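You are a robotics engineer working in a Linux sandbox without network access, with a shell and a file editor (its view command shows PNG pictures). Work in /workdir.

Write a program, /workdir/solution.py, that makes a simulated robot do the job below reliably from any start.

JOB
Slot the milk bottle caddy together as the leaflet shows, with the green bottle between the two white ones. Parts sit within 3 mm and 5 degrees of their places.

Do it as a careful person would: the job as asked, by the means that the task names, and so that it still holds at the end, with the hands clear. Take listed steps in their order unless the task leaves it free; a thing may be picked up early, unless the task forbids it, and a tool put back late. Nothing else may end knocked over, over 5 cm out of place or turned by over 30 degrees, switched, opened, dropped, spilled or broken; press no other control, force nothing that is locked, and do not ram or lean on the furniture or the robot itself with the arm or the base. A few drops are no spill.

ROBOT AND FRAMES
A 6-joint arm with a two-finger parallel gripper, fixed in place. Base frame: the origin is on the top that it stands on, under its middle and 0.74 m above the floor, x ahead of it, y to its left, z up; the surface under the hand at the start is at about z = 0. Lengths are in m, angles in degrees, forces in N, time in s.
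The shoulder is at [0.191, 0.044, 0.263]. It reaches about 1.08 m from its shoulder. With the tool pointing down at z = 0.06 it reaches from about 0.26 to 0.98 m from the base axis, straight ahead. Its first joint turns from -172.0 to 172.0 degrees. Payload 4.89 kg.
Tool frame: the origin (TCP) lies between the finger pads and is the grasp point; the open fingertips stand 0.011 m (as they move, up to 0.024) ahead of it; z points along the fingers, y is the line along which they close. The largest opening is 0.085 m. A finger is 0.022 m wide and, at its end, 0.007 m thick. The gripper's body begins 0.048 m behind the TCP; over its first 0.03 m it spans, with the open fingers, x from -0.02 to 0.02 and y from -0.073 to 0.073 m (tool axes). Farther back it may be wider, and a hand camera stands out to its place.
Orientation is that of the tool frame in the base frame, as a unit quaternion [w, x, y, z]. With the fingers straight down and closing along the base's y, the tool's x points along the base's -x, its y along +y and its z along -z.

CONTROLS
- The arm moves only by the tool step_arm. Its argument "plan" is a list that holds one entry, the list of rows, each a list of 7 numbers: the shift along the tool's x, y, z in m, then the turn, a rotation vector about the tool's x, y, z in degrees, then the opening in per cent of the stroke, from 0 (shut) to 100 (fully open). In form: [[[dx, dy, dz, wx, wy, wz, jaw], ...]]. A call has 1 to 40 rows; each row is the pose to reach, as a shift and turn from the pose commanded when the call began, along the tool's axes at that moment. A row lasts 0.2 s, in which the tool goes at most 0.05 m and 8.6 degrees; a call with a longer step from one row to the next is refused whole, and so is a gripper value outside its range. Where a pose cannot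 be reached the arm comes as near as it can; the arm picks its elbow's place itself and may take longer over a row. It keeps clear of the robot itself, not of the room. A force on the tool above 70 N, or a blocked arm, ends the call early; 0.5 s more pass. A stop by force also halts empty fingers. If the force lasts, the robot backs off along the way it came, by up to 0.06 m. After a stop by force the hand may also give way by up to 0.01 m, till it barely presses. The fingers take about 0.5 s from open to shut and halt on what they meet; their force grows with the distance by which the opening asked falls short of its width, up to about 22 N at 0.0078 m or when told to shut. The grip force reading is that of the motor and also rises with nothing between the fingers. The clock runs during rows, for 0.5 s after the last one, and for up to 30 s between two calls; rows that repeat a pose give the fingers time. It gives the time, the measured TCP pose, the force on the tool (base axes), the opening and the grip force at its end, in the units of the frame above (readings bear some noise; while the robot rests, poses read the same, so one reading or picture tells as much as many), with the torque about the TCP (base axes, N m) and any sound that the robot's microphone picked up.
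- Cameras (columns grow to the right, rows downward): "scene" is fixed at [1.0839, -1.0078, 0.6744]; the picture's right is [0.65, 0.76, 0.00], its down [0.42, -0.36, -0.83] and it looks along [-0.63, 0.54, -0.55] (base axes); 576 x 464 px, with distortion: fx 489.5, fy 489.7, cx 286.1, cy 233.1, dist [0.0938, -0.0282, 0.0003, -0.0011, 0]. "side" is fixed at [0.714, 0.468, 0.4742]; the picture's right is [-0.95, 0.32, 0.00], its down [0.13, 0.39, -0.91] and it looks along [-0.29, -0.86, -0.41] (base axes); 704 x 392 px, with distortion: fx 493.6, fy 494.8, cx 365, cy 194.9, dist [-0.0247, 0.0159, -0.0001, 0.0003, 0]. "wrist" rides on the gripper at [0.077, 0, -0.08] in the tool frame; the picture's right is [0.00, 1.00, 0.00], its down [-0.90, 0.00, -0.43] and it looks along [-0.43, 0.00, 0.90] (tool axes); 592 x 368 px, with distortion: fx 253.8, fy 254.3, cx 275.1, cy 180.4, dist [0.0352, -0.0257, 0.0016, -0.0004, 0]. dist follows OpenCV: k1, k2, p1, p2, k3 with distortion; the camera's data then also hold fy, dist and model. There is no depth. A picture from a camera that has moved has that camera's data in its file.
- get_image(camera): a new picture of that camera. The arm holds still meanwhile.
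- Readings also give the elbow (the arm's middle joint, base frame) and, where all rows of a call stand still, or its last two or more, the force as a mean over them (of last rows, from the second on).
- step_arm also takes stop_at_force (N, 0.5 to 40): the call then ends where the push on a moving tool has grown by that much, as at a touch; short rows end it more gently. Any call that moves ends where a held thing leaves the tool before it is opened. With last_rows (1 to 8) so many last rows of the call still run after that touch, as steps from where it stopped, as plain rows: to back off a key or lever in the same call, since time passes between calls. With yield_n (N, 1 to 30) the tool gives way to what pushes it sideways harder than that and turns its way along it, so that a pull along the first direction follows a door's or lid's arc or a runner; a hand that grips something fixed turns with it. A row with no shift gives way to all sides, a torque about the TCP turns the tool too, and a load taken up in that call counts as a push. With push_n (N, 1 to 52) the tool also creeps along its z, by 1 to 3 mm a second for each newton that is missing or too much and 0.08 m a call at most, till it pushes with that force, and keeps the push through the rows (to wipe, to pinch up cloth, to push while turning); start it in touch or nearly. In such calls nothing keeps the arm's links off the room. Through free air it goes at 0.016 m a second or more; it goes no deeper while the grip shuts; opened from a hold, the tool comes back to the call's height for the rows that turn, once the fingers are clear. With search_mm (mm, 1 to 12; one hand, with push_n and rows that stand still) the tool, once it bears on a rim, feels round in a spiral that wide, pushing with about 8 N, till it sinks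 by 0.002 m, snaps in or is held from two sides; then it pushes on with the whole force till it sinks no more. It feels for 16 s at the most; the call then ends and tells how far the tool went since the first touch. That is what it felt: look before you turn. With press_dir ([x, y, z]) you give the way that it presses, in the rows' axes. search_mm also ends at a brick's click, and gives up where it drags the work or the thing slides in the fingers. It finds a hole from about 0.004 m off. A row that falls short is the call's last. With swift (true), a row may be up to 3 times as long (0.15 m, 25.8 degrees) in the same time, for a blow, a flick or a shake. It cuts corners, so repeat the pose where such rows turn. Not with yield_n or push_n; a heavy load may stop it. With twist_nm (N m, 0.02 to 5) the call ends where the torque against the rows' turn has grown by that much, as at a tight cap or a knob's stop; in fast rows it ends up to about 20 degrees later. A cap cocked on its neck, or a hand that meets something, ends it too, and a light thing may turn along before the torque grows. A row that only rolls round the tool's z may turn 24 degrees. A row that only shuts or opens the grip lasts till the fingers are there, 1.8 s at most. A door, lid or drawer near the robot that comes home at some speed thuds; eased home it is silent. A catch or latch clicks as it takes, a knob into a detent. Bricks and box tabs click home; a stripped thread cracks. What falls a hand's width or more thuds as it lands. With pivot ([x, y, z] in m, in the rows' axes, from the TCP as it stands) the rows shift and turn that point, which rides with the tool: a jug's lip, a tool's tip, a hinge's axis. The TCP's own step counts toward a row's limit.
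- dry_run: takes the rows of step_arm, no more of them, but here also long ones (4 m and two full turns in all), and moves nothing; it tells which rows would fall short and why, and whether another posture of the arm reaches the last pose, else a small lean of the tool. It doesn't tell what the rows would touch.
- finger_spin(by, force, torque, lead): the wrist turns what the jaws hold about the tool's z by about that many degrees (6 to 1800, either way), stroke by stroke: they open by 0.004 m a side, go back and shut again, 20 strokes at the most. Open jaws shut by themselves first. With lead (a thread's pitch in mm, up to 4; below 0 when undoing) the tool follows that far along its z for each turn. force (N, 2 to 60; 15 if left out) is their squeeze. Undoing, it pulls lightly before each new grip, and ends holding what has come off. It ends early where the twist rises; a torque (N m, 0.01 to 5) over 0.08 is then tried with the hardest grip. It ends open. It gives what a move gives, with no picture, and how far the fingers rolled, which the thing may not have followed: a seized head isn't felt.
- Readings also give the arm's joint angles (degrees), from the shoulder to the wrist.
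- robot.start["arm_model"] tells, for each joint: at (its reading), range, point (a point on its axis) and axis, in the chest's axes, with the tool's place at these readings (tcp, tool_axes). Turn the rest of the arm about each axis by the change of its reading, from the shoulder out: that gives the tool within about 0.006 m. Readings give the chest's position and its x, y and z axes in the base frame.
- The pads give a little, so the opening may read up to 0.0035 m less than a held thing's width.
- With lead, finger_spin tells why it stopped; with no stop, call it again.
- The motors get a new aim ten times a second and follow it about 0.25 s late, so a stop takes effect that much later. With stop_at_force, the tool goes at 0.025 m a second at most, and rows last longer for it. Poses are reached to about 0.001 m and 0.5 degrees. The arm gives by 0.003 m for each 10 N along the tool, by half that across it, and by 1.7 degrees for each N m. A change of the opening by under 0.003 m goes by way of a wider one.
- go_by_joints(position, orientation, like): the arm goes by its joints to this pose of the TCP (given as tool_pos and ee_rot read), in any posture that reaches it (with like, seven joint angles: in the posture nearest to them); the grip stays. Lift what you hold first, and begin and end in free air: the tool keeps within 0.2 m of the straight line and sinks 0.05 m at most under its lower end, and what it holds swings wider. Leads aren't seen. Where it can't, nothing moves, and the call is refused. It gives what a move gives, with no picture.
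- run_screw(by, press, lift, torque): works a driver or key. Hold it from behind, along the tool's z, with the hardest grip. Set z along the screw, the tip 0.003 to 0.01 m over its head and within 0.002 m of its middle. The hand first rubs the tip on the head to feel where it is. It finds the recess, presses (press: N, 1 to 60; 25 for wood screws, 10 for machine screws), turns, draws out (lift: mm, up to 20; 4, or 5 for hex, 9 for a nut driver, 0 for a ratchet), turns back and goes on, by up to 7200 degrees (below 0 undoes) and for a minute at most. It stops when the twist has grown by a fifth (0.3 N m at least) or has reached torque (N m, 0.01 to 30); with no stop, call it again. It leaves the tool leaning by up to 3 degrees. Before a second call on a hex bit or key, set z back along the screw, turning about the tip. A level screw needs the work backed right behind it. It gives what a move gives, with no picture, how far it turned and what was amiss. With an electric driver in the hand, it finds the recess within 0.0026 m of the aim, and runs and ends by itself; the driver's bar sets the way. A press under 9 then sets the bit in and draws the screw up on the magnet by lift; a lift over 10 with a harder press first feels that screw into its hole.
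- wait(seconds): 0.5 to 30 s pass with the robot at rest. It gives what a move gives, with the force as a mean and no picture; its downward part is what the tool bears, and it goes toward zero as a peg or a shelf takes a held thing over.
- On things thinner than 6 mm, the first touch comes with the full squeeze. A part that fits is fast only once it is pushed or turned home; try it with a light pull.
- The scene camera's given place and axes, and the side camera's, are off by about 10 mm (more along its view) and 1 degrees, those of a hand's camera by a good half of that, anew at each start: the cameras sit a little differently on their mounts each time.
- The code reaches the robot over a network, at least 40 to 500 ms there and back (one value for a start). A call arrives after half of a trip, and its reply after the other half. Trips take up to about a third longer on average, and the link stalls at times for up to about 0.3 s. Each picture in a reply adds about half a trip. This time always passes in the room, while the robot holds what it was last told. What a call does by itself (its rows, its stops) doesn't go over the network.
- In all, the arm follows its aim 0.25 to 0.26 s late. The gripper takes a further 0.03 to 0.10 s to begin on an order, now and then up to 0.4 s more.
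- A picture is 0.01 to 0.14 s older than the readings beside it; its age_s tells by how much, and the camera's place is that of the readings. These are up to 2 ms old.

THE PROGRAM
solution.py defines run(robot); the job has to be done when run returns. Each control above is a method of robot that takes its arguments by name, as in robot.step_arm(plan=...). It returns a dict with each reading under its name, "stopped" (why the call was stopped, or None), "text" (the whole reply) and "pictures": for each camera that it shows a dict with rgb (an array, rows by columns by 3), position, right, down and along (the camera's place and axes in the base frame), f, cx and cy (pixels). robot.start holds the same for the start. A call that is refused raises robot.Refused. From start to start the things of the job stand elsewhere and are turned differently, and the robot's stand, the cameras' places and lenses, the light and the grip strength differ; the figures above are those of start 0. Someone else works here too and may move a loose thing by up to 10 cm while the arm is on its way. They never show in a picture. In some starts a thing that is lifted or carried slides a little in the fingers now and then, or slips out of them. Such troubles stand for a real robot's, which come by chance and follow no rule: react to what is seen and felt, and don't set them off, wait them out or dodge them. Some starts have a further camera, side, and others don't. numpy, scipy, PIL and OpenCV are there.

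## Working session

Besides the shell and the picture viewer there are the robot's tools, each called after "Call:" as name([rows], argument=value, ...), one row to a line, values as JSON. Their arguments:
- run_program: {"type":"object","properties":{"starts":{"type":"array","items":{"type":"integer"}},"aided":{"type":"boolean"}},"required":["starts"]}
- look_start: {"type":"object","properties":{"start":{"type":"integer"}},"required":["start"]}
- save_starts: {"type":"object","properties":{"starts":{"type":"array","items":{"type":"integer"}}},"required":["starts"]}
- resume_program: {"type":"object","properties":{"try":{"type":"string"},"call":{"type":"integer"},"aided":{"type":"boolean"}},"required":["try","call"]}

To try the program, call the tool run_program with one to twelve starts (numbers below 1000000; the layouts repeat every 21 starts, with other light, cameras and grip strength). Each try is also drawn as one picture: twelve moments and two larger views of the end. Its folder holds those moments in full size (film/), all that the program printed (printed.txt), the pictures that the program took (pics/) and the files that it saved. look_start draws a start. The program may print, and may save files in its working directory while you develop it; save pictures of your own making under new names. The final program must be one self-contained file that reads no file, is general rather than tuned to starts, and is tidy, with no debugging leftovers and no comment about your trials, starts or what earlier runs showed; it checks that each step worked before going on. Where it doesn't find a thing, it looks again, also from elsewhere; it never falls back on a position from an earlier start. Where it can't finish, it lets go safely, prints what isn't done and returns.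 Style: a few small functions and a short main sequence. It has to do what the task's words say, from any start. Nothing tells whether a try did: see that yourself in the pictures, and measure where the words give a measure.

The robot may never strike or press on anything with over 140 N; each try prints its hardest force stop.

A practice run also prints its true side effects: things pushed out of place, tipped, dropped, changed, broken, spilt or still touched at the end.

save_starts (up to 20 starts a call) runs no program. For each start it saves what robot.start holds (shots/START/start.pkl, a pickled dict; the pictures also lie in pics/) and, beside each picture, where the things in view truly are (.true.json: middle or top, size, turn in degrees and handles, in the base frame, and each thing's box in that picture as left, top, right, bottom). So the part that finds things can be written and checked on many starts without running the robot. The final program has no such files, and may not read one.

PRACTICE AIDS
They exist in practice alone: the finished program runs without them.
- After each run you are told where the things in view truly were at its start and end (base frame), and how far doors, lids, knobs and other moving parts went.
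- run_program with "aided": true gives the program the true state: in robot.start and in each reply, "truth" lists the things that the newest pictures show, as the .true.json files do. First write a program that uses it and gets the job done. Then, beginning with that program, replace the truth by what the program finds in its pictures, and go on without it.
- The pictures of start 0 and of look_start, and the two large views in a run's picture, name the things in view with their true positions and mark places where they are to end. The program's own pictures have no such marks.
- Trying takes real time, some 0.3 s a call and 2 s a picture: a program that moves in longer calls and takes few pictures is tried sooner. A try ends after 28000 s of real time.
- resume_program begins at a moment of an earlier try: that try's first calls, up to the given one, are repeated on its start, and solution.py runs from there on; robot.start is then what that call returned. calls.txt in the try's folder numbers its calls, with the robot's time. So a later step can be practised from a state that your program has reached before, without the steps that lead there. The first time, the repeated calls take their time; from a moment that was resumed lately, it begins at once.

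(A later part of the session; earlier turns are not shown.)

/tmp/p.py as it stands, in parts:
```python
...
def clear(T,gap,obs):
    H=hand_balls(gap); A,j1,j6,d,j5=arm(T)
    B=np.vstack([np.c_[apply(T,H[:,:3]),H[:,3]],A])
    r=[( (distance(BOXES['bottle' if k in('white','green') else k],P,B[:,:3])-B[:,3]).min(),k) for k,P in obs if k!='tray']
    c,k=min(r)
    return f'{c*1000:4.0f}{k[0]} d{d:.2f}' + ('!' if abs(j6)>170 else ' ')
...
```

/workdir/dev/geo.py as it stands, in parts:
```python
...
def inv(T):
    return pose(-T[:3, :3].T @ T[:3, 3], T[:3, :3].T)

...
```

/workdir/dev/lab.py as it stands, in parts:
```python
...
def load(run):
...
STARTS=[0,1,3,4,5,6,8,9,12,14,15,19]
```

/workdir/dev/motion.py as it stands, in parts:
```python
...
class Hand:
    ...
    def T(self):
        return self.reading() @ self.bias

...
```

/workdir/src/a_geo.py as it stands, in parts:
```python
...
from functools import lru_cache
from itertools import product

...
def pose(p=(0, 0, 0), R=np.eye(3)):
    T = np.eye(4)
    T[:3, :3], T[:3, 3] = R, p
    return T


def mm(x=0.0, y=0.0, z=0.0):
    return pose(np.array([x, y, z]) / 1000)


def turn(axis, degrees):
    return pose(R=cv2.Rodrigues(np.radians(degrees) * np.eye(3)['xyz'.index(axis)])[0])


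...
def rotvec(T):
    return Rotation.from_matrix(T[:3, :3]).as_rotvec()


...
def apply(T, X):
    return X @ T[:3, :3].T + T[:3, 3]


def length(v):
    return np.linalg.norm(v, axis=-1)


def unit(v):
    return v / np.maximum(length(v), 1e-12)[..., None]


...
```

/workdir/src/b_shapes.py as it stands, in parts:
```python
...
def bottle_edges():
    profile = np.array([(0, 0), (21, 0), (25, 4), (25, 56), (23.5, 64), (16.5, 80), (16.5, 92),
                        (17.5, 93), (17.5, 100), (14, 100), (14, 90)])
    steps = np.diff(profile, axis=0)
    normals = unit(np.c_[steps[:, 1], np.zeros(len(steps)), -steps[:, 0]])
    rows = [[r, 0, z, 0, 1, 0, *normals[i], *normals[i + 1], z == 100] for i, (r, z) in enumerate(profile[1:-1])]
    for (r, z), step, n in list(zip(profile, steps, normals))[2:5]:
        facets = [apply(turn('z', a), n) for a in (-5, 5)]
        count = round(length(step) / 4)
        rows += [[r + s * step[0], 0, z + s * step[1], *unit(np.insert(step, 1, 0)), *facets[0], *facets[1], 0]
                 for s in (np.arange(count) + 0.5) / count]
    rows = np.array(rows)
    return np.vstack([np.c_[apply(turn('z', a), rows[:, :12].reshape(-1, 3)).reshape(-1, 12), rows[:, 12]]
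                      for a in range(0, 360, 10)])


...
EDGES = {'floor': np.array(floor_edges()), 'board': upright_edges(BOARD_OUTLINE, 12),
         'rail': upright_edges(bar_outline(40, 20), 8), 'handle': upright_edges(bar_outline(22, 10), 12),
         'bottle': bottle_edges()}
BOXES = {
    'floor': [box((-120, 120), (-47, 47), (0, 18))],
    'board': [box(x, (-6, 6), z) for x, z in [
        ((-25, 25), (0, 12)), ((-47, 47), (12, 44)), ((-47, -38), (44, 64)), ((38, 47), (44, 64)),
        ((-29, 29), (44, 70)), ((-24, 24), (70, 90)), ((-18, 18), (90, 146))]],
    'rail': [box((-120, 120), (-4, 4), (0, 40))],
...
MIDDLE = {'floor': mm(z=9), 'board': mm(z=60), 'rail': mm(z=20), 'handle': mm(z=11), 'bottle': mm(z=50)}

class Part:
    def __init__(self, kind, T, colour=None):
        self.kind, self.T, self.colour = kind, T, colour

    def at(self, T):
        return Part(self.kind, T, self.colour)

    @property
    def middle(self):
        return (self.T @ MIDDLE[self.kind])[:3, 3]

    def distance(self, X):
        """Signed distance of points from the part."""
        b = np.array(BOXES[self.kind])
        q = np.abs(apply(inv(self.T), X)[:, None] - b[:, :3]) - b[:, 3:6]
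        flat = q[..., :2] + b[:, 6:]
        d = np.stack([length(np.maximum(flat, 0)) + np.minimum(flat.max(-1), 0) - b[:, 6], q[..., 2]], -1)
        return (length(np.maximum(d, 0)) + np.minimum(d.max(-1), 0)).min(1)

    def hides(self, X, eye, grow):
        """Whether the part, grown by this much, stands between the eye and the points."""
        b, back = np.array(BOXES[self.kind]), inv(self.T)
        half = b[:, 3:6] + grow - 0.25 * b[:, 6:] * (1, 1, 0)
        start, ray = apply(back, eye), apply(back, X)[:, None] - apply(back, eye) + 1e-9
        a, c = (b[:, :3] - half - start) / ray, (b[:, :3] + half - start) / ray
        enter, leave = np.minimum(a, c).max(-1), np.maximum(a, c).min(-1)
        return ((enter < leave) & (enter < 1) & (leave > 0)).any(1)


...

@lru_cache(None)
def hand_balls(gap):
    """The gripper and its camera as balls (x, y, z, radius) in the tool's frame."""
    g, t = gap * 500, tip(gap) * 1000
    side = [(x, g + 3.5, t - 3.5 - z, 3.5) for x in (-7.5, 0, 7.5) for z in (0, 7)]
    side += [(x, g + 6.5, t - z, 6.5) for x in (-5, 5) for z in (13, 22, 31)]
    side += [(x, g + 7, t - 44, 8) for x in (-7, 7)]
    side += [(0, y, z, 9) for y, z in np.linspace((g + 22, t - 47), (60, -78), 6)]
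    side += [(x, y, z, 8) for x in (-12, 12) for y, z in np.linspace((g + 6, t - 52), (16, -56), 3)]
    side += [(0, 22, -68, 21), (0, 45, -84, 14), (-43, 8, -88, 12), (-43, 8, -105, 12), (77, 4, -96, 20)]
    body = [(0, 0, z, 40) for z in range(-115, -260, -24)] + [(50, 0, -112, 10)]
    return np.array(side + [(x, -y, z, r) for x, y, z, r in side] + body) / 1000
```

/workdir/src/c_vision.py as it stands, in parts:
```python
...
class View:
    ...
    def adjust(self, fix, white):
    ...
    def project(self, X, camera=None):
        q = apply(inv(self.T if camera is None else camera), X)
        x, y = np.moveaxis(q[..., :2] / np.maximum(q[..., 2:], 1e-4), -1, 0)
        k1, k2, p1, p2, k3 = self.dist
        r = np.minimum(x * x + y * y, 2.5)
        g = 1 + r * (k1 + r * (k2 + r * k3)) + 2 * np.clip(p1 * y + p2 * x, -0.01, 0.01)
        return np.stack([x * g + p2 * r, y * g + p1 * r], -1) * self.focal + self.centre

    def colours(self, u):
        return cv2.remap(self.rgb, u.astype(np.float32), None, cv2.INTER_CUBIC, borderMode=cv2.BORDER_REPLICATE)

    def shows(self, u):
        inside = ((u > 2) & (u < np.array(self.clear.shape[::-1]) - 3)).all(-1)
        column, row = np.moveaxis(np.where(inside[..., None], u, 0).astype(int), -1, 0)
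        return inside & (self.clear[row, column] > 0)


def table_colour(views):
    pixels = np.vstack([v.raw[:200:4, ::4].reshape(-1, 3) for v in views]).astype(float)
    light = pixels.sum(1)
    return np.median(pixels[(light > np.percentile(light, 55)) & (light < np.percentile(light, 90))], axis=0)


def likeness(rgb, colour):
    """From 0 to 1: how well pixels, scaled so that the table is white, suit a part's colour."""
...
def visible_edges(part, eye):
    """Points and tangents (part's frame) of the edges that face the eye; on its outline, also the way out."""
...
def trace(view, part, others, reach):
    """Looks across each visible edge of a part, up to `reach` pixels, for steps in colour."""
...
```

```bash
cd /workdir && cat > /tmp/t4.py <<'E'
exec(open('/workdir/dev/lab.py').read())
from collections import defaultdict
FIX=pickle.load(open('/tmp/fix.pkl','rb'))
R=defaultdict(list)
for s in STARTS:
    V,P=load(f'007_start{s}'); white=table_colour(V[:8])
    for v in V: v.adjust(FIX[s],white)
    sh=[]
    for p in P:
        if p.kind=='leaflet': continue
        O=[q for q in P if q is not p]
        M,a=fit([p],V[:12:1] if p.kind=='floor' else V[:8],O,(3,3,.01,.01,.01,2),reach=4); p.T=M@p.T
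        for v in V[8:]:
            if length(v.T[:3,3]-p.middle)>.28: continue
            t=trace(v,p,O,3)
            if t is None or len(t.points)<60: continue
            M,a=fit([p],[v],O,(2,2,.01,.01,.01,1),reach=4); q=p.at(M@p.T)
            if p.kind=='floor': sh.append((q.middle-p.middle)[:2]*1000)
            t=trace(v,q,O,3); X=apply(inv(q.T),t.points)*1000
            k=(t.weights*np.exp(-.5*(t.offsets/1.5)**2)).argmax(1); i=np.arange(len(k)); ok=t.weights[i,k]>.4
            d=t.offsets[i,k]*apply(inv(v.T),t.points)[:,2]/254*1000
            Xa,_,out=visible_edges(q,v.T[:3,3]); j=np.argmin(length(X[:,None]-Xa*1000),1); sil=out[j].any(1)
            for x,dd,o,w,sl in zip(X,d,ok,t.points,sil):
                if not o or not sl: continue
                if p.kind=='bottle': key=(p.colour,int(round(x[2]/4)*4),'in' if np.hypot(*x[:2])<15 else 'out')
                elif p.kind=='floor': key=(p.kind,'top' if x[2]>17 else 'bot', 'pocket' if abs(x[0])<88 and abs(x[1])<30 else 'mort' if abs(x[0])<110 and abs(x[1])<30 else 'side' if abs(x[1])>46 else 'end')
                else: key=(p.kind,'top' if w[2]>p.middle[2]+4 else 'bot')
                R[key].append(dd)
    print(s,np.array(sh).ravel())
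for k in sorted(R):
    if len(R[k])>20: print(k,len(R[k]),np.percentile(R[k],[25,50,75]))
E
python3 /tmp/t4.py
```

```text
0 [ 0.34  0.28 -0.    0.06 -0.27 -0.11 -0.55 -0.57]
1 [-0.06  0.13 -0.1  -0.08  0.04 -0.04 -0.05 -0.02]
3 [ 0.39  0.17  0.11  0.19 -0.24 -0.17 -0.6   0.08]
4 [ 0.54  0.43  0.05  0.25 -0.05 -0.3  -0.02  0.09]
5 [-0.07  0.13  0.76 -0.06  0.   -0.05 -0.41  0.05]
6 [ 0.01  0.55  0.11  0.01 -0.29 -0.19 -0.03 -0.04]
8 [-0.11  0.63  0.13 -0.06 -0.19 -0.2  -0.01  0.21  0.08 -0.08]
9 [-0.25  0.28  0.14 -0.06 -0.02 -0.07 -0.15 -0.01]
12 [ 0.11  0.68 -0.04 -0.12 -0.27 -0.44 -0.12 -0.03]
14 [ 0.17  0.46  0.01  0.01 -0.38 -0.36  0.01  0.03]
15 [ 0.39  0.26  0.09  0.03 -0.15 -0.05 -0.25 -0.31]
19 [ 0.48  0.31  0.27  0.29 -0.34 -0.12 -0.52 -0.31]
('board', 'bot') 1493 [-0.16  0.08  0.3 ]
('floor', 'bot', 'side') 2026 [-0.22 -0.06  0.03]
('floor', 'top', 'end') 1727 [-0.12  0.04  0.24]
('floor', 'top', 'mort') 1240 [-0.02  0.29  0.53]
('floor', 'top', 'pocket') 1338 [-0.5  -0.29 -0.01]
('floor', 'top', 'side') 3884 [-0.05  0.13  0.32]
('green', 4, 'out') 80 [0.09 0.21 0.35]
('green', 56, 'out') 238 [-0.02  0.11  0.26]
('green', 64, 'out') 85 [-0.18  0.36  0.76]
('green', 80, 'out') 163 [-0.43  0.31  1.  ]
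('green', 92, 'out') 185 [-0.16  0.44  1.  ]
('green', 100, 'in') 159 [-0.34 -0.25  0.08]
('green', 100, 'out') 334 [0.08 0.21 0.32]
('handle', 'bot') 1300 [-0.1   0.18  0.62]
('rail', 'bot') 1375 [-0.15  0.04  0.21]
('white', 4, 'out') 161 [0.22 0.38 0.55]
('white', 8, 'out') 31 [0.07 0.16 0.39]
('white', 12, 'out') 22 [0.1  0.19 0.41]
('white', 16, 'out') 33 [0.08 0.2  0.4 ]
('white', 24, 'out') 35 [0.17 0.32 0.43]
('white', 32, 'out') 40 [0.18 0.29 0.43]
('white', 40, 'out') 40 [0.16 0.29 0.44]
('white', 48, 'out') 30 [0.16 0.29 0.41]
('white', 56, 'out') 81 [0.05 0.17 0.3 ]
('white', 64, 'out') 72 [0.34 0.61 0.85]
('white', 80, 'out') 48 [-0.7   0.13  0.79]
('white', 92, 'out') 406 [-0.41  0.    0.34]
('white', 100, 'in') 101 [-0.07  0.11  0.23]
('white', 100, 'out') 193 [-0.37  0.28  0.44]
```

```bash
cd /workdir && python3 - <<'E'
s=open('src/b_shapes.py').read()
s=s.replace("""    profile = np.array([(0, 0), (21, 0), (25, 4), (25, 56), (23.5, 64), (16.5, 80), (16.5, 92),
                        (17.5, 93), (17.5, 100), (14, 100), (14, 90)])""","""    profile = np.array([(0, 0), (22, 0), (25.2, 3), (25.2, 56), (24, 64), (17.5, 79), (17.5, 100), (14, 100), (14, 90)])""")
s=s.replace("""    rows = [[r, 0, z, 0, 1, 0, *normals[i], *normals[i + 1], z == 100] for i, (r, z) in enumerate(profile[1:-1])]""","""    rows = [[r, 0, z, 0, 1, 0, *normals[i], *normals[i + 1], z == 100]
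            for i, (r, z) in enumerate(profile[1:-1]) if z != 79]""")
s=s.replace("""        self.kind, self.T, self.colour = kind, T, colour
""","""        self.kind, self.T, self.colour, self.boxes = kind, T, colour, np.array(BOXES[kind])
""")
s=s.replace("        b = np.array(BOXES[self.kind])\n","        b = self.boxes\n").replace("b, back = np.array(BOXES[self.kind]), inv(self.T)","b, back = self.boxes, inv(self.T)")
s=s.replace("""class Part:""","""@lru_cache(None)
def part_balls(kind):
    \"\"\"Balls (x, y, z, radius) that fill a part.\"\"\"
    balls = []
    for b in BOXES[kind]:
        r = b[3:6].min()
        axes = [np.linspace(c - h + r, c + h - r, int(2 * (h - r) / max(r, 0.012)) + 1 + (h > r))
                for c, h in zip(b[:3], b[3:6])]
        balls += [(*p, r) for p in product(*axes)]
    return np.array(balls)


def moved(T, balls):
    return np.c_[apply(T, balls[:, :3]), balls[:, 3]]


def room(balls, parts):
    \"\"\"The gap between each ball and the nearest part or the table.\"\"\"
    return np.min([balls[:, 2]] + [p.distance(balls[:, :3]) for p in parts], axis=0) - balls[:, 3]


class Part:""")
s=s.replace("""    def distance(self, X):""","""    @property
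    def balls(self):
        return moved(self.T, part_balls(self.kind))

    def distance(self, X):""")
open('src/b_shapes.py','w').write(s)
E
cat > src/d_find.py <<'E'
# ---------------------------------------------------------------- finding things

CELL = 0.002
TABLE = (0.1, 0.62, -1.06, 0.16)
FLAT = turn('x', 90)
# How a part can rest: its pose on the support, and the height (mm) of the outline seen from above.
RESTS = {'floor': [(mm(), 18)], 'board': [(mm(z=6) @ FLAT, 12)],
         'rail': [(mm(), 40), (mm(z=4) @ FLAT, 8)],
         'handle': [(mm(), 22), (mm(z=6) @ FLAT, 12)],
         'bottle': [(mm(), 100), (mm(z=25) @ FLAT, 25)]}


def edge_maps(views, colour, grid):
    """For 24 directions: how clearly a thing of this colour ends that way at each cell of a level grid."""
    maps, total = np.zeros((24, *grid.shape[:2]), np.float32), 0
    for view in views:
        u = view.project(grid)
        weight = (view.shows(u) * (unit(view.T[:3, 3] - grid)[..., 2] ** 3)).astype(np.float32)
        rgb = cv2.GaussianBlur(view.colours(u), (0, 0), 0.6)
        gx, gy = np.gradient(rgb, axis=(0, 1))
        xx, yy, xy = ((a * b).sum(-1) for a, b in ((gx, gx), (gy, gy), (gx, gy)))
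        alike, gain = likeness(rgb, colour), weight / (xx + yy + 0.05 ** 2)
        for k, a in enumerate(np.radians(np.arange(0, 360, 15, dtype=np.float32))):
            inside = np.roll(alike, (round(1.2 * np.cos(a)), round(1.2 * np.sin(a))), (0, 1))
            maps[k] += np.maximum((xx - yy) * np.cos(2 * a) + 2 * xy * np.sin(2 * a), 0) * gain * inside
        total = total + weight
    return [cv2.GaussianBlur(m / (total + 0.3), (0, 0), 0.8) for m in maps]


def guesses(views, part, level, area, count):
    """The best places and turns for the outline, at height `level`, of a part that rests over the origin."""
    grid = np.stack(np.meshgrid(np.arange(*area[:2], CELL), np.arange(*area[2:], CELL), [level], indexing='ij'), -1)
    grid, pad = grid[:, :, 0], 70
    maps = [np.pad(m, pad) for m in edge_maps(views, part.colour, grid)]
    X, _, out = visible_edges(part, np.array([0, 0, 10.0]))
    X, out = apply(part.T, X), out @ part.T[:3, :3].T
    keep = np.flatnonzero((abs(X[:, 2] - level) < 0.003) & (length(out[:, :2]) > 0.3))
    keep = keep[::len(keep) // 90 + 1]
    spots, ways = (X[keep, :2] @ (1, 1j)) / CELL, np.angle(out[keep, :2] @ (1, 1j), deg=True)
    upright = part.T[2, 2] > 0.9
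    best, yaws = np.zeros(grid.shape[:2]), np.zeros(grid.shape[:2])
    for yaw in range(0, 360 if not upright else 1 if part.kind == 'bottle' else 180, 2):
        score = np.zeros(grid.shape[:2], np.float32)
        for spot, way in zip(spots * np.exp(1j * np.radians(yaw)) + pad * (1 + 1j), ways + yaw):
            i, j = round(spot.real), round(spot.imag)
            score += maps[round(way / 15) % 24][i:i + score.shape[0], j:j + score.shape[1]]
        yaws, best = np.where(score > best, yaw, yaws), np.maximum(score, best)
    peaks = np.argwhere((best > 0) & (best == cv2.dilate(best, np.ones((13, 13)))))
    peaks = sorted(map(tuple, peaks), key=lambda at: -best[at])[:count]
    return [part.at(pose(grid[at] * (1, 1, 0)) @ turn('z', yaws[at]) @ part.T) for at in peaks]


def best_views(views, part, others, count):
    def worth(view):
        t = trace(view, part, others, 1)
        return len(t.points) * unit(view.T[:3, 3] - part.middle)[2] ** 2 if t else 0
    return sorted(views, key=worth, reverse=True)[:count]


def find(views, kind, colour, others, count, area=TABLE, rest=0, support=2, spread=(4, 4, 3, 1, 1, 2)):
    """Up to `count` parts of a kind that lie apart from each other and from `others`, clearest first."""
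    T, level = RESTS[kind][rest]
    T = mm(z=support) @ T
    T = pose(-(T @ MIDDLE[kind])[:3, 3] * (1, 1, 0)) @ T
    rated = []
    for part in guesses(views, Part(kind, T, colour), (support + level) / 1000, area, 3 + 2 * count):
        motion, score = fit([part], best_views(views, part, others, 3), others, spread, reach=6)
        rated.append((score, part.at(motion @ part.T)))
    found = []
    for score, part in sorted(rated, key=lambda r: -r[0]):
        part.score = score
        if score > 0.1 and room(part.balls, [p for p in others + found if p.kind in EDGES]).min() > -0.005:
            found.append(part)
    return found


def printed_points(views):
    """Points in space where features match between two views."""
    sift, seen, points = cv2.SIFT_create(), [], [np.zeros((0, 3))]
    for view in views:
        spots, marks = sift.detectAndCompute(view.raw, view.clear.astype(np.uint8))
        if len(spots) > 2:
            flat = (np.array([s.pt for s in spots]) - view.centre) / view.focal
            flat = cv2.undistortPoints(flat[:, None], np.eye(3), view.dist)[:, 0]
            seen.append((view.T[:3, 3], unit(np.c_[flat, np.ones(len(flat))]) @ view.T[:3, :3].T, marks))
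    for (p, rays_p, marks_p), (q, rays_q, marks_q) in combinations(seen, 2):
        pairs = [a for a, b in cv2.BFMatcher().knnMatch(marks_p, marks_q, 2) if a.distance < 0.75 * b.distance]
        a, b = rays_p[[m.queryIdx for m in pairs]], rays_q[[m.trainIdx for m in pairs]]
        n = np.cross(a, b)
        reach = (np.cross(q - p, b) * n).sum(1) / np.maximum(length(n), 0.1) ** 2
        points.append((p + reach[:, None] * a)[(abs(unit(n) @ (q - p)) < 0.005) & (length(n) > 0.1) & (reach > 0.1)])
    return np.vstack(points)


def find_leaflet(views):
    """The leaning sheet as an obstacle, wide enough for wherever its unseen sides may end."""
    X = printed_points(views)
    X = X[(X[:, 2] > 0.03) & (X[:, 2] < 0.3)]
    rng, best = np.random.default_rng(0), X[:0]
    for _ in range(2000 if len(X) > 20 else 0):
        a, b, c = rng.choice(X, 3, replace=False)
        n = unit(np.cross(b - a, c - a))
        near = X[abs((X - a) @ n) < 0.005]
        if 0.4 < abs(n[2]) < 0.8 and len(near) > len(best):
            best = near
    if len(best) < 20:
        return None
    middle = best.mean(0)
    normal = np.linalg.svd(best - middle, full_matrices=False)[2][2]
    normal *= -np.sign(normal[2])
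    across = unit(np.cross(normal, (0, 0, 1)))
    slope = np.cross(across, normal)
    leaflet = Part('leaflet', pose(middle - slope * middle[2] / slope[2], np.array([across, normal, slope]).T))
    low, high = np.percentile((best - middle) @ across, (1, 99))
    leaflet.T = leaflet.T @ pose(((low + high) / 2, 0, 0))
    leaflet.boxes[0, 3] = max(0.215, 0.4 - (high - low) / 2)
    return leaflet


E
sed -i 's/from itertools import product/from itertools import combinations, product/' src/a_geo.py
cat > /tmp/t5.py <<'E'
exec(open('/workdir/dev/lab.py').read())
FIX=pickle.load(open('/tmp/fix.pkl','rb'))
for s in eval(sys.argv[1]):
    V,P=load(f'007_start{s}'); white=table_colour(V[:8])
    tl=[p for p in P if p.kind=='leaflet'][0]
    def lf(V):
        t=time.time(); l=find_leaflet(V)
        if l is None: print(s,'no leaflet'); return
        E=inv(tl.T)@l.T; print(s,'leaflet',E[:3,3]*1000,np.degrees(rotvec(E)),l.boxes[0,3].round(3),round(time.time()-t,1)); return l
    for v in V: v.adjust(np.eye(4),white)
    l=lf(V[:8])
    F=[p for p in P if p.kind=='floor'][0]
    for i in (3,4,5):
        f=find([V[i]],'floor','walnut',[l],1,spread=(6,6,12,1,1,2)); print('   floor0',i,[(round(p.score,2),((p.middle-F.middle)*1000).round().tolist()) for p in f][:2])
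    for v in V: v.adjust(FIX[s],white)
    l=lf(V[:8]); O=[l]
    for kind,col,n in (('floor','walnut',1),('board','walnut',2),('handle','oak',1),('rail','white',2),('bottle','green',1),('bottle','white',2)):
        t=time.time(); f=find(V[:8],kind,col,O,n); O+=f[:n]
        print('  ',kind,col,[(round(float(p.score),2),round(float(min(length(p.middle-q.middle) for q in P if q.kind==kind and q.colour==col)*1000),1)) for p in f],round(time.time()-t,1))
E
export OMP_NUM_THREADS=1; python3 /tmp/t5.py "STARTS[:6]" > /tmp/o1 2>&1 & python3 /tmp/t5.py "STARTS[6:]" > /tmp/o2 2>&1; wait; cat /tmp/o1 /tmp/o2 | sed 's/np.float64//g'
```

```text
0 leaflet [ -8.2  -14.82 -24.36] [-2.47 -0.39  0.52] 0.215 1.9
   floor0 3 [((0.42), [-105.0, -64.0, -5.0])]
   floor0 4 [((0.4), [-57.0, -36.0, -3.0])]
   floor0 5 []
0 leaflet [ -1.21 -21.06 -28.9 ] [-0.31  0.07 -0.1 ] 0.215 1.7
   floor walnut [(0.65, 0.8)] 3.3
   board walnut [(0.6, 0.7), (0.55, 1.0), (0.13, 293.9)] 4.6
   handle oak [(0.71, 1.1), (0.26, 886.8)] 3.8
   rail white [(0.51, 1.2), (0.46, 1.1), (0.26, 310.8)] 3.5
   bottle green [(0.64, 1.3)] 2.0
   bottle white [(0.5, 0.9), (0.5, 1.2), (0.31, 289.9), (0.27, 230.4), (0.25, 451.6), (0.24, 392.0)] 2.6
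1 leaflet [-2.63  9.18  5.43] [ 6.08  0.11 -0.17] 0.215 1.5
   floor0 3 [((0.42), [-52.0, 35.0, -3.0])]
   floor0 4 [((0.64), [-12.0, -1.0, -4.0])]
   floor0 5 [((0.35), [-57.0, 38.0, -4.0])]
1 leaflet [-6.46 -2.9  -3.34] [ 5.37 -0.12  0.18] 0.215 1.4
   floor walnut [(0.66, 1.3)] 3.5
   board walnut [(0.67, 1.1), (0.65, 1.6)] 5.0
   handle oak [(0.73, 1.2), (0.27, 887.1)] 2.8
   rail white [(0.54, 1.4), (0.52, 1.0), (0.21, 452.1), (0.21, 539.1)] 3.8
   bottle green [(0.62, 1.0)] 2.1
   bottle white [(0.49, 1.1), (0.49, 0.9), (0.23, 347.2), (0.17, 339.8), (0.15, 368.7)] 2.6
3 leaflet [-4.11  2.25  0.4 ] [ 7.73  0.79 -1.26] 0.215 1.4
   floor0 3 [((0.7), [0.0, 3.0, 1.0])]
   floor0 4 [((0.7), [-2.0, 5.0, 0.0])]
   floor0 5 [((0.43), [-104.0, -55.0, -4.0]), ((0.28), [104.0, 62.0, -5.0])]
3 leaflet [-8.21 -3.83 -4.02] [ 5.64  0.3  -0.46] 0.215 1.4
   floor walnut [(0.74, 1.3)] 3.6
   board walnut [(0.71, 1.1), (0.71, 1.8)] 4.4
   handle oak [(0.69, 1.6), (0.29, 1031.2), (0.11, 1016.2)] 2.8
   rail white [(0.52, 1.6), (0.45, 1.5), (0.23, 410.1)] 3.5
   bottle green [(0.68, 1.1)] 2.0
   bottle white [(0.47, 1.3), (0.47, 1.9), (0.23, 345.5), (0.19, 335.1)] 2.5
4 leaflet [-11.21   8.08   4.63] [ 5.73 -0.9   1.38] 0.215 1.4
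   floor0 3 []
   floor0 4 []
   floor0 5 []
4 leaflet [-4.26 -1.32 -2.2 ] [ 6.13 -0.04  0.06] 0.215 1.5
   floor walnut [(0.64, 1.1)] 4.0
   board walnut [(0.59, 1.8), (0.58, 2.1)] 4.4
   handle oak [(0.59, 1.8), (0.27, 925.2)] 3.0
   rail white [(0.52, 1.0), (0.5, 2.2), (0.18, 449.0)] 3.4
   bottle green [(0.59, 1.7)] 2.1
   bottle white [(0.51, 2.0), (0.48, 1.3), (0.24, 328.3), (0.21, 381.3), (0.18, 323.2)] 2.7
5 leaflet [-18.16  -5.01  -4.87] [ 5.54 -0.66  1.01] 0.215 1.4
   floor0 3 [((0.65), [-4.0, -6.0, 7.0])]
   floor0 4 [((0.65), [2.0, -2.0, 9.0])]
   floor0 5 [((0.76), [-0.0, -4.0, 6.0])]
5 leaflet [-14.72  -3.01  -3.42] [ 5.38  0.02 -0.03] 0.215 1.4
   floor walnut [(0.67, 1.2)] 3.5
   board walnut [(0.65, 1.0), (0.63, 1.0)] 4.1
   handle oak [(0.68, 1.4), (0.12, 769.7)] 2.8
   rail white [(0.57, 1.1), (0.48, 1.1), (0.19, 382.7), (0.12, 377.0)] 3.5
   bottle green [(0.68, 1.3)] 2.0
   bottle white [(0.54, 1.1), (0.52, 0.7), (0.23, 282.8), (0.22, 340.1), (0.17, 289.8)] 2.4
6 leaflet [2.08 6.51 3.49] [ 4.17  0.57 -0.85] 0.215 1.3
   floor0 3 [((0.13), [44.0, 134.0, 7.0])]
   floor0 4 [((0.29), [15.0, 56.0, -4.0])]
   floor0 5 [((0.14), [39.0, 138.0, 3.0])]
6 leaflet [ 2.67 -4.34 -4.39] [ 2.86  0.1  -0.15] 0.215 1.0
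   floor walnut [(0.59, 0.6)] 3.7
   board walnut [(0.59, 0.8), (0.56, 0.9)] 4.0
   handle oak [(0.65, 0.5), (0.28, 888.4)] 2.8
   rail white [(0.54, 1.0), (0.54, 1.4), (0.22, 436.4)] 3.4
   bottle green [(0.57, 0.8)] 2.0
   bottle white [(0.55, 0.7), (0.53, 1.1), (0.17, 366.4), (0.14, 466.7)] 2.4
8 leaflet [-17.74   2.17   0.34] [ 5.77 -0.37  0.57] 0.215 1.7
   floor0 3 [((0.18), [340.0, -365.0, 4.0]), ((0.16), [339.0, 118.0, 7.0])]
   floor0 4 []
   floor0 5 [((0.35), [11.0, -66.0, -2.0])]
8 leaflet [-7.25 -3.26 -3.61] [ 5.31 -0.2   0.3 ] 0.215 1.5
   floor walnut [(0.67, 1.0)] 3.5
   board walnut [(0.63, 1.1), (0.58, 1.5)] 4.4
   handle oak [(0.64, 1.3), (0.25, 1050.8)] 3.3
   rail white [(0.51, 1.4), (0.5, 1.0), (0.19, 505.3), (0.13, 671.5)] 3.4
   bottle green [(0.56, 1.8)] 2.2
   bottle white [(0.49, 0.9), (0.48, 0.6), (0.24, 253.6), (0.16, 213.2)] 2.6
9 leaflet [-1.21 -9.61 -8.22] [ 6.41  0.82 -1.28] 0.215 1.7
   floor0 3 [((0.62), [-3.0, 2.0, 11.0])]
   floor0 4 [((0.62), [2.0, 1.0, 11.0])]
   floor0 5 [((0.57), [-4.0, 3.0, 9.0])]
9 leaflet [-2.93 -3.06 -3.46] [ 5.96 -0.07  0.11] 0.215 1.5
   floor walnut [(0.58, 2.0)] 3.6
   board walnut [(0.6, 1.5), (0.58, 1.7)] 4.9
   handle oak [(0.73, 1.9), (0.26, 888.5), (0.13, 855.5)] 2.8
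   rail white [(0.46, 2.6), (0.44, 1.4), (0.12, 311.4), (0.12, 647.9)] 3.4
   bottle green [(0.61, 1.4)] 2.0
   bottle white [(0.41, 1.7), (0.4, 1.7), (0.21, 351.6), (0.2, 300.4), (0.2, 483.4), (0.16, 404.0)] 2.5
12 leaflet [-5.86  9.05  5.34] [ 6.05 -0.12  0.18] 0.215 1.4
   floor0 3 [((0.22), [40.0, 106.0, 0.0]), ((0.17), [213.0, -23.0, 5.0])]
   floor0 4 []
   floor0 5 []
12 leaflet [-1.94 -2.83 -3.29] [ 4.63  0.13 -0.19] 0.215 1.4
   floor walnut [(0.7, 0.9)] 3.5
   board walnut [(0.66, 0.7), (0.66, 1.1)] 3.9
   handle oak [(0.71, 1.0), (0.11, 629.3)] 2.8
   rail white [(0.58, 0.5), (0.58, 1.8), (0.24, 353.9), (0.19, 477.4), (0.12, 716.9)] 3.5
   bottle green [(0.6, 0.5)] 2.0
   bottle white [(0.55, 0.6), (0.52, 0.4), (0.23, 539.4), (0.17, 370.2), (0.17, 431.0), (0.17, 481.8)] 2.6
14 leaflet [ -6.48 -13.18 -10.81] [ 5.63  0.19 -0.29] 0.215 1.3
   floor0 3 [((0.64), [14.0, -1.0, 5.0])]
   floor0 4 [((0.58), [16.0, 0.0, 1.0])]
   floor0 5 [((0.67), [15.0, -1.0, 3.0])]
14 leaflet [-5.25 -3.16 -3.53] [ 5.76  0.07 -0.1 ] 0.215 1.2
   floor walnut [(0.67, 1.4)] 3.5
   board walnut [(0.59, 1.4), (0.55, 2.1)] 4.3
   handle oak [(0.62, 0.7), (0.24, 914.1)] 2.9
   rail white [(0.42, 1.4), (0.4, 1.1), (0.18, 409.1), (0.16, 337.9)] 3.2
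   bottle green [(0.57, 1.6)] 2.2
   bottle white [(0.47, 2.0), (0.44, 1.5), (0.21, 373.5), (0.2, 327.8), (0.16, 324.5)] 2.6
15 leaflet [-13.07  -6.91  -6.26] [ 5.97 -0.    0.  ] 0.215 1.1
   floor0 3 [((0.57), [0.0, -4.0, 4.0])]
   floor0 4 [((0.56), [3.0, -4.0, 6.0])]
   floor0 5 [((0.49), [-1.0, -3.0, 7.0])]
15 leaflet [-10.8   -1.88  -2.6 ] [ 6.49  0.27 -0.41] 0.215 1.1
   floor walnut [(0.53, 1.2)] 3.9
   board walnut [(0.56, 0.6), (0.49, 0.7)] 4.2
   handle oak [(0.55, 1.5), (0.25, 805.5)] 2.8
   rail white [(0.48, 0.7), (0.41, 1.0), (0.17, 445.0), (0.15, 413.1)] 3.3
   bottle green [(0.57, 0.7)] 2.0
   bottle white [(0.4, 0.6), (0.4, 1.5), (0.21, 339.7), (0.19, 359.1), (0.16, 333.0)] 2.5
19 leaflet [-13.07   5.67   2.88] [ 5.17 -0.19  0.29] 0.215 1.7
   floor0 3 [((0.19), [27.0, 90.0, 7.0])]
   floor0 4 []
   floor0 5 []
19 leaflet [-5.42 -0.9  -1.89] [ 5.85  0.36 -0.56] 0.215 1.5
   floor walnut [(0.7, 0.5)] 3.1
   board walnut [(0.67, 0.5), (0.67, 1.2)] 3.9
   handle oak [(0.53, 0.8), (0.28, 982.3)] 2.6
   rail white [(0.56, 0.6), (0.51, 0.4), (0.2, 546.3), (0.14, 436.4)] 3.6
   bottle green [(0.69, 1.3)] 2.1
   bottle white [(0.47, 1.2), (0.44, 1.4), (0.28, 237.1), (0.23, 244.7), (0.21, 216.4), (0.18, 236.0), (0.17, 176.0)] 2.7
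```

```bash
cd /workdir && python3 - <<'E'
import pickle
for s in (0,1,9,15):
    r=pickle.load(open(f'shots/{s}/start.pkl','rb'))
    print(s,list(r)); print(r['arm_model'] if s in(0,9) else r['arm_model'][list(r['arm_model'])[0]] if isinstance(r['arm_model'],dict) else '', r.get('chest position'))
E
python3 - <<'E'
import pickle
L=pickle.load(open('/workdir/runs/007_start4/log.pkl','rb'))
for i,(n,kw,r) in enumerate(L):
    g=[t['centre'] for t in r.get('truth',[]) if 'green' in t['name']]
    if i>22: print(i,n,r.get('t'),r.get('tool_pos'),g)
E
```

```text
0 ['stopped', 'text', 't', 'tool_pos', 'ee_rot', 'ft_force', 'wrist_torque', 'finger_gap', 'grasp_force', 'joint angles', 'elbow', 'chest position', 'chest axes', 'pictures', 'arm_model']
{'at': [-71.36, 9.87, 0.0, 104.19, 114.07, 90.0, -71.3], 'range': [[-170.0, 170.0], [-95.0, 112.0], [0.0, 0.0], [2.0, 164.0], [-66.0, 273.0], [-170.0, 170.0], [-175.0, 175.0]], 'point': [[0.06, 0.0, 0.0], [0.1908, 0.0441, 0.0], [0.1908, 0.0441, 0.0], [0.0899, -0.0668, 0.4187], [0.2044, -0.406, 0.2589], [0.3247, -0.3654, 0.2589], [0.3567, -0.4601, 0.159]], 'axis': [[0.0, 0.0, 1.0], [0.9475, 0.3197, 0.0], [0.0, 0.0, 0.0], [0.9475, 0.3197, 0.0], [-0.9475, -0.3197, 0.0], [-0.3197, 0.9475, -0.0002], [0.0001, -0.0002, -1.0]], 'slides': [False, False, False, False, False, False, False], 'tcp': [0.3567, -0.4602, 0.0169], 'tool_axes': [[-1.0, 0.0009, -0.0001], [0.0009, 1.0, -0.0002], [0.0001, -0.0002, -1.0]]} [-0.001, 0.0001, 0.2629]
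1 ['stopped', 'text', 't', 'tool_pos', 'ee_rot', 'ft_force', 'wrist_torque', 'finger_gap', 'grasp_force', 'joint angles', 'elbow', 'chest position', 'chest axes', 'pictures', 'arm_model']
[-102.78, -7.9, 0.0, 115.95, 108.05, 90.0, -102.74] [-0.0, -0.0001, 0.263]
9 ['stopped', 'text', 't', 'tool_pos', 'ee_rot', 'ft_force', 'wrist_torque', 'finger_gap', 'grasp_force', 'joint angles', 'elbow', 'chest position', 'chest axes', 'pictures', 'arm_model']
{'at': [-37.72, 2.45, 0.0, 106.33, 108.79, 90.0, -37.69], 'range': [[-170.0, 170.0], [-95.0, 112.0], [0.0, 0.0], [2.0, 164.0], [-66.0, 273.0], [-170.0, 170.0], [-175.0, 175.0]], 'point': [[0.06, 0.0, 0.0], [0.1444, 0.1092, 0.0], [0.1444, 0.1092, 0.0], [0.0786, -0.0056, 0.4246], [0.3722, -0.2326, 0.2985], [0.4499, -0.1322, 0.2985], [0.529, -0.1934, 0.1985]], 'axis': [[0.0, 0.0, 1.0], [0.6118, 0.791, 0.0], [0.0, 0.0, 0.0], [0.6118, 0.791, 0.0], [-0.6118, -0.791, 0.0], [-0.791, 0.6118, -0.0002], [0.0002, -0.0001, -1.0]], 'slides': [False, False, False, False, False, False, False], 'tcp': [0.529, -0.1934, 0.0565], 'tool_axes': [[-1.0, 0.0006, -0.0002], [0.0006, 1.0, -0.0001], [0.0002, -0.0001, -1.0]]} [0.0, -0.0, 0.263]
15 ['stopped', 'text', 't', 'tool_pos', 'ee_rot', 'ft_force', 'wrist_torque', 'finger_gap', 'grasp_force', 'joint angles', 'elbow', 'chest position', 'chest axes', 'pictures', 'arm_model']
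[-64.04, -10.0, 0.0, 117.98, 107.98, 90.0, -64.01] [0.0002, 0.0001, 0.263]
23 get_image None None [[0.512, -0.861, 0.054]]
24 step_arm 43.6 [0.264, -0.4035, 0.1099] [[0.512, -0.861, 0.054]]
25 get_image None None [[0.512, -0.861, 0.054]]
26 step_arm 49.9 [0.3843, -0.6242, 0.1623] [[0.512, -0.861, 0.054]]
27 step_arm 54.9 [0.5053, -0.8441, 0.1601] [[0.512, -0.831, 0.054]]
28 step_arm 56.1 [0.5134, -0.8539, 0.1608] [[0.512, -0.831, 0.054]]
29 get_image None None [[0.512, -0.831, 0.054]]
30 step_arm 61.6 [0.473, -0.8449, 0.1616] [[0.512, -0.831, 0.054]]
```

```bash
cd /workdir && python3 - <<'E'
s=open('src/d_find.py').read()
s=s.replace("if score > 0.1 and room(part.balls, [p for p in others + found if p.kind in EDGES]).min() > -0.005:","if score > 0.1 and not any(part.overlaps(p) for p in others + found if p.kind in EDGES):")
open('src/d_find.py','w').write(s)
s=open('src/b_shapes.py').read()
s=s.replace("""    def hides(self""","""    def overlaps(self, other):
        return (other.distance(self.balls[:, :3]) - self.balls[:, 3]).min() < -0.005

    def hides(self""")
open('src/b_shapes.py','w').write(s)
E
cat > /tmp/t6.py <<'E'
exec(open('/workdir/dev/lab.py').read())
for s in eval(sys.argv[1]):
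    V,P=load(f'007_start{s}'); white=table_colour(V[:8])
    for v in V: v.adjust(np.eye(4),white)
    l=find_leaflet(V[:8])
    F=[p for p in P if p.kind=='floor'][0]; t=time.time()
    d=lambda f:(round(float(f[0].score),2),int(length(f[0].middle-F.middle)*1000)) if f else None
    print(s,[d(find([V[i]],'floor','walnut',[l],1,spread=(6,6,12,1,1,2))) for i in range(8)],round(time.time()-t),'multi',[d(find(V[2:8],'floor','walnut',[l],1,support=z,spread=(6,6,12,1,1,2))) for z in (-10,0,10)])
E
export OMP_NUM_THREADS=1; python3 /tmp/t6.py "STARTS[:6]" > /tmp/o1 2>&1 & python3 /tmp/t6.py "STARTS[6:]" > /tmp/o2 2>&1; wait; cat /tmp/o1 /tmp/o2
```

```text
0 [(0.7, 17), (0.73, 18), (0.49, 16), (0.62, 14), (0.53, 12), (0.58, 13), (0.71, 14), (0.7, 13)] 15 multi [(0.47, 14), (0.47, 14), (0.4, 10)]
1 [(0.65, 12), (0.73, 12), (0.54, 12), (0.65, 11), (0.64, 12), (0.63, 11), (0.77, 15), (0.74, 16)] 14 multi [(0.49, 13), (0.49, 13), (0.48, 13)]
3 [(0.76, 4), (0.78, 4), (0.79, 4), (0.7, 3), (0.7, 5), (0.75, 6), (0.79, 7), (0.77, 9)] 15 multi [(0.68, 4), (0.68, 4), (0.68, 4)]
4 [(0.64, 20), (0.73, 19), (0.58, 18), (0.62, 15), (0.59, 11), (0.57, 13), (0.73, 13), (0.68, 11)] 15 multi [(0.44, 14), (0.44, 14), (0.32, 7)]
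5 [(0.76, 10), (0.75, 9), (0.61, 9), (0.65, 10), (0.65, 8), (0.76, 7), (0.78, 9), (0.79, 9)] 15 multi [(0.56, 9), (0.56, 9), (0.56, 9)]
6 [(0.54, 8), (0.65, 9), (0.62, 9), (0.55, 10), (0.57, 9), (0.62, 9), (0.67, 14), (0.6, 14)] 17 multi [(0.42, 6), (0.42, 6), (0.42, 6)]
8 [(0.65, 16), (0.73, 15), (0.69, 16), (0.84, 14), (0.69, 15), (0.61, 13), (0.21, 553), (0.65, 12)] 16 multi [(0.56, 15), (0.56, 15), (0.4, 14)]
9 [(0.69, 10), (0.73, 11), (0.59, 11), (0.62, 11), (0.62, 10), (0.57, 10), (0.73, 5), (0.73, 5)] 14 multi [(0.47, 10), (0.47, 10), (0.47, 10)]
12 [(0.69, 14), (0.72, 15), (0.78, 14), (0.8, 7), (0.66, 12), (0.69, 11), (0.7, 4), (0.76, 10)] 15 multi [(0.54, 16), (0.54, 16), (0.48, 9)]
14 [(0.55, 14), (0.68, 14), (0.56, 15), (0.64, 15), (0.58, 16), (0.67, 15), (0.68, 15), (0.71, 18)] 15 multi [(0.58, 15), (0.58, 15), (0.58, 15)]
15 [(0.57, 2), (0.62, 2), (0.61, 5), (0.57, 5), (0.56, 7), (0.49, 7), (0.65, 5), (0.68, 7)] 15 multi [(0.45, 5), (0.45, 5), (0.45, 5)]
19 [(0.71, 17), (0.77, 17), (0.77, 17), (0.61, 16), (0.72, 13), (0.62, 15), (0.74, 17), (0.76, 15)] 17 multi [(0.43, 12), (0.4, 10), (0.39, 9)]
```

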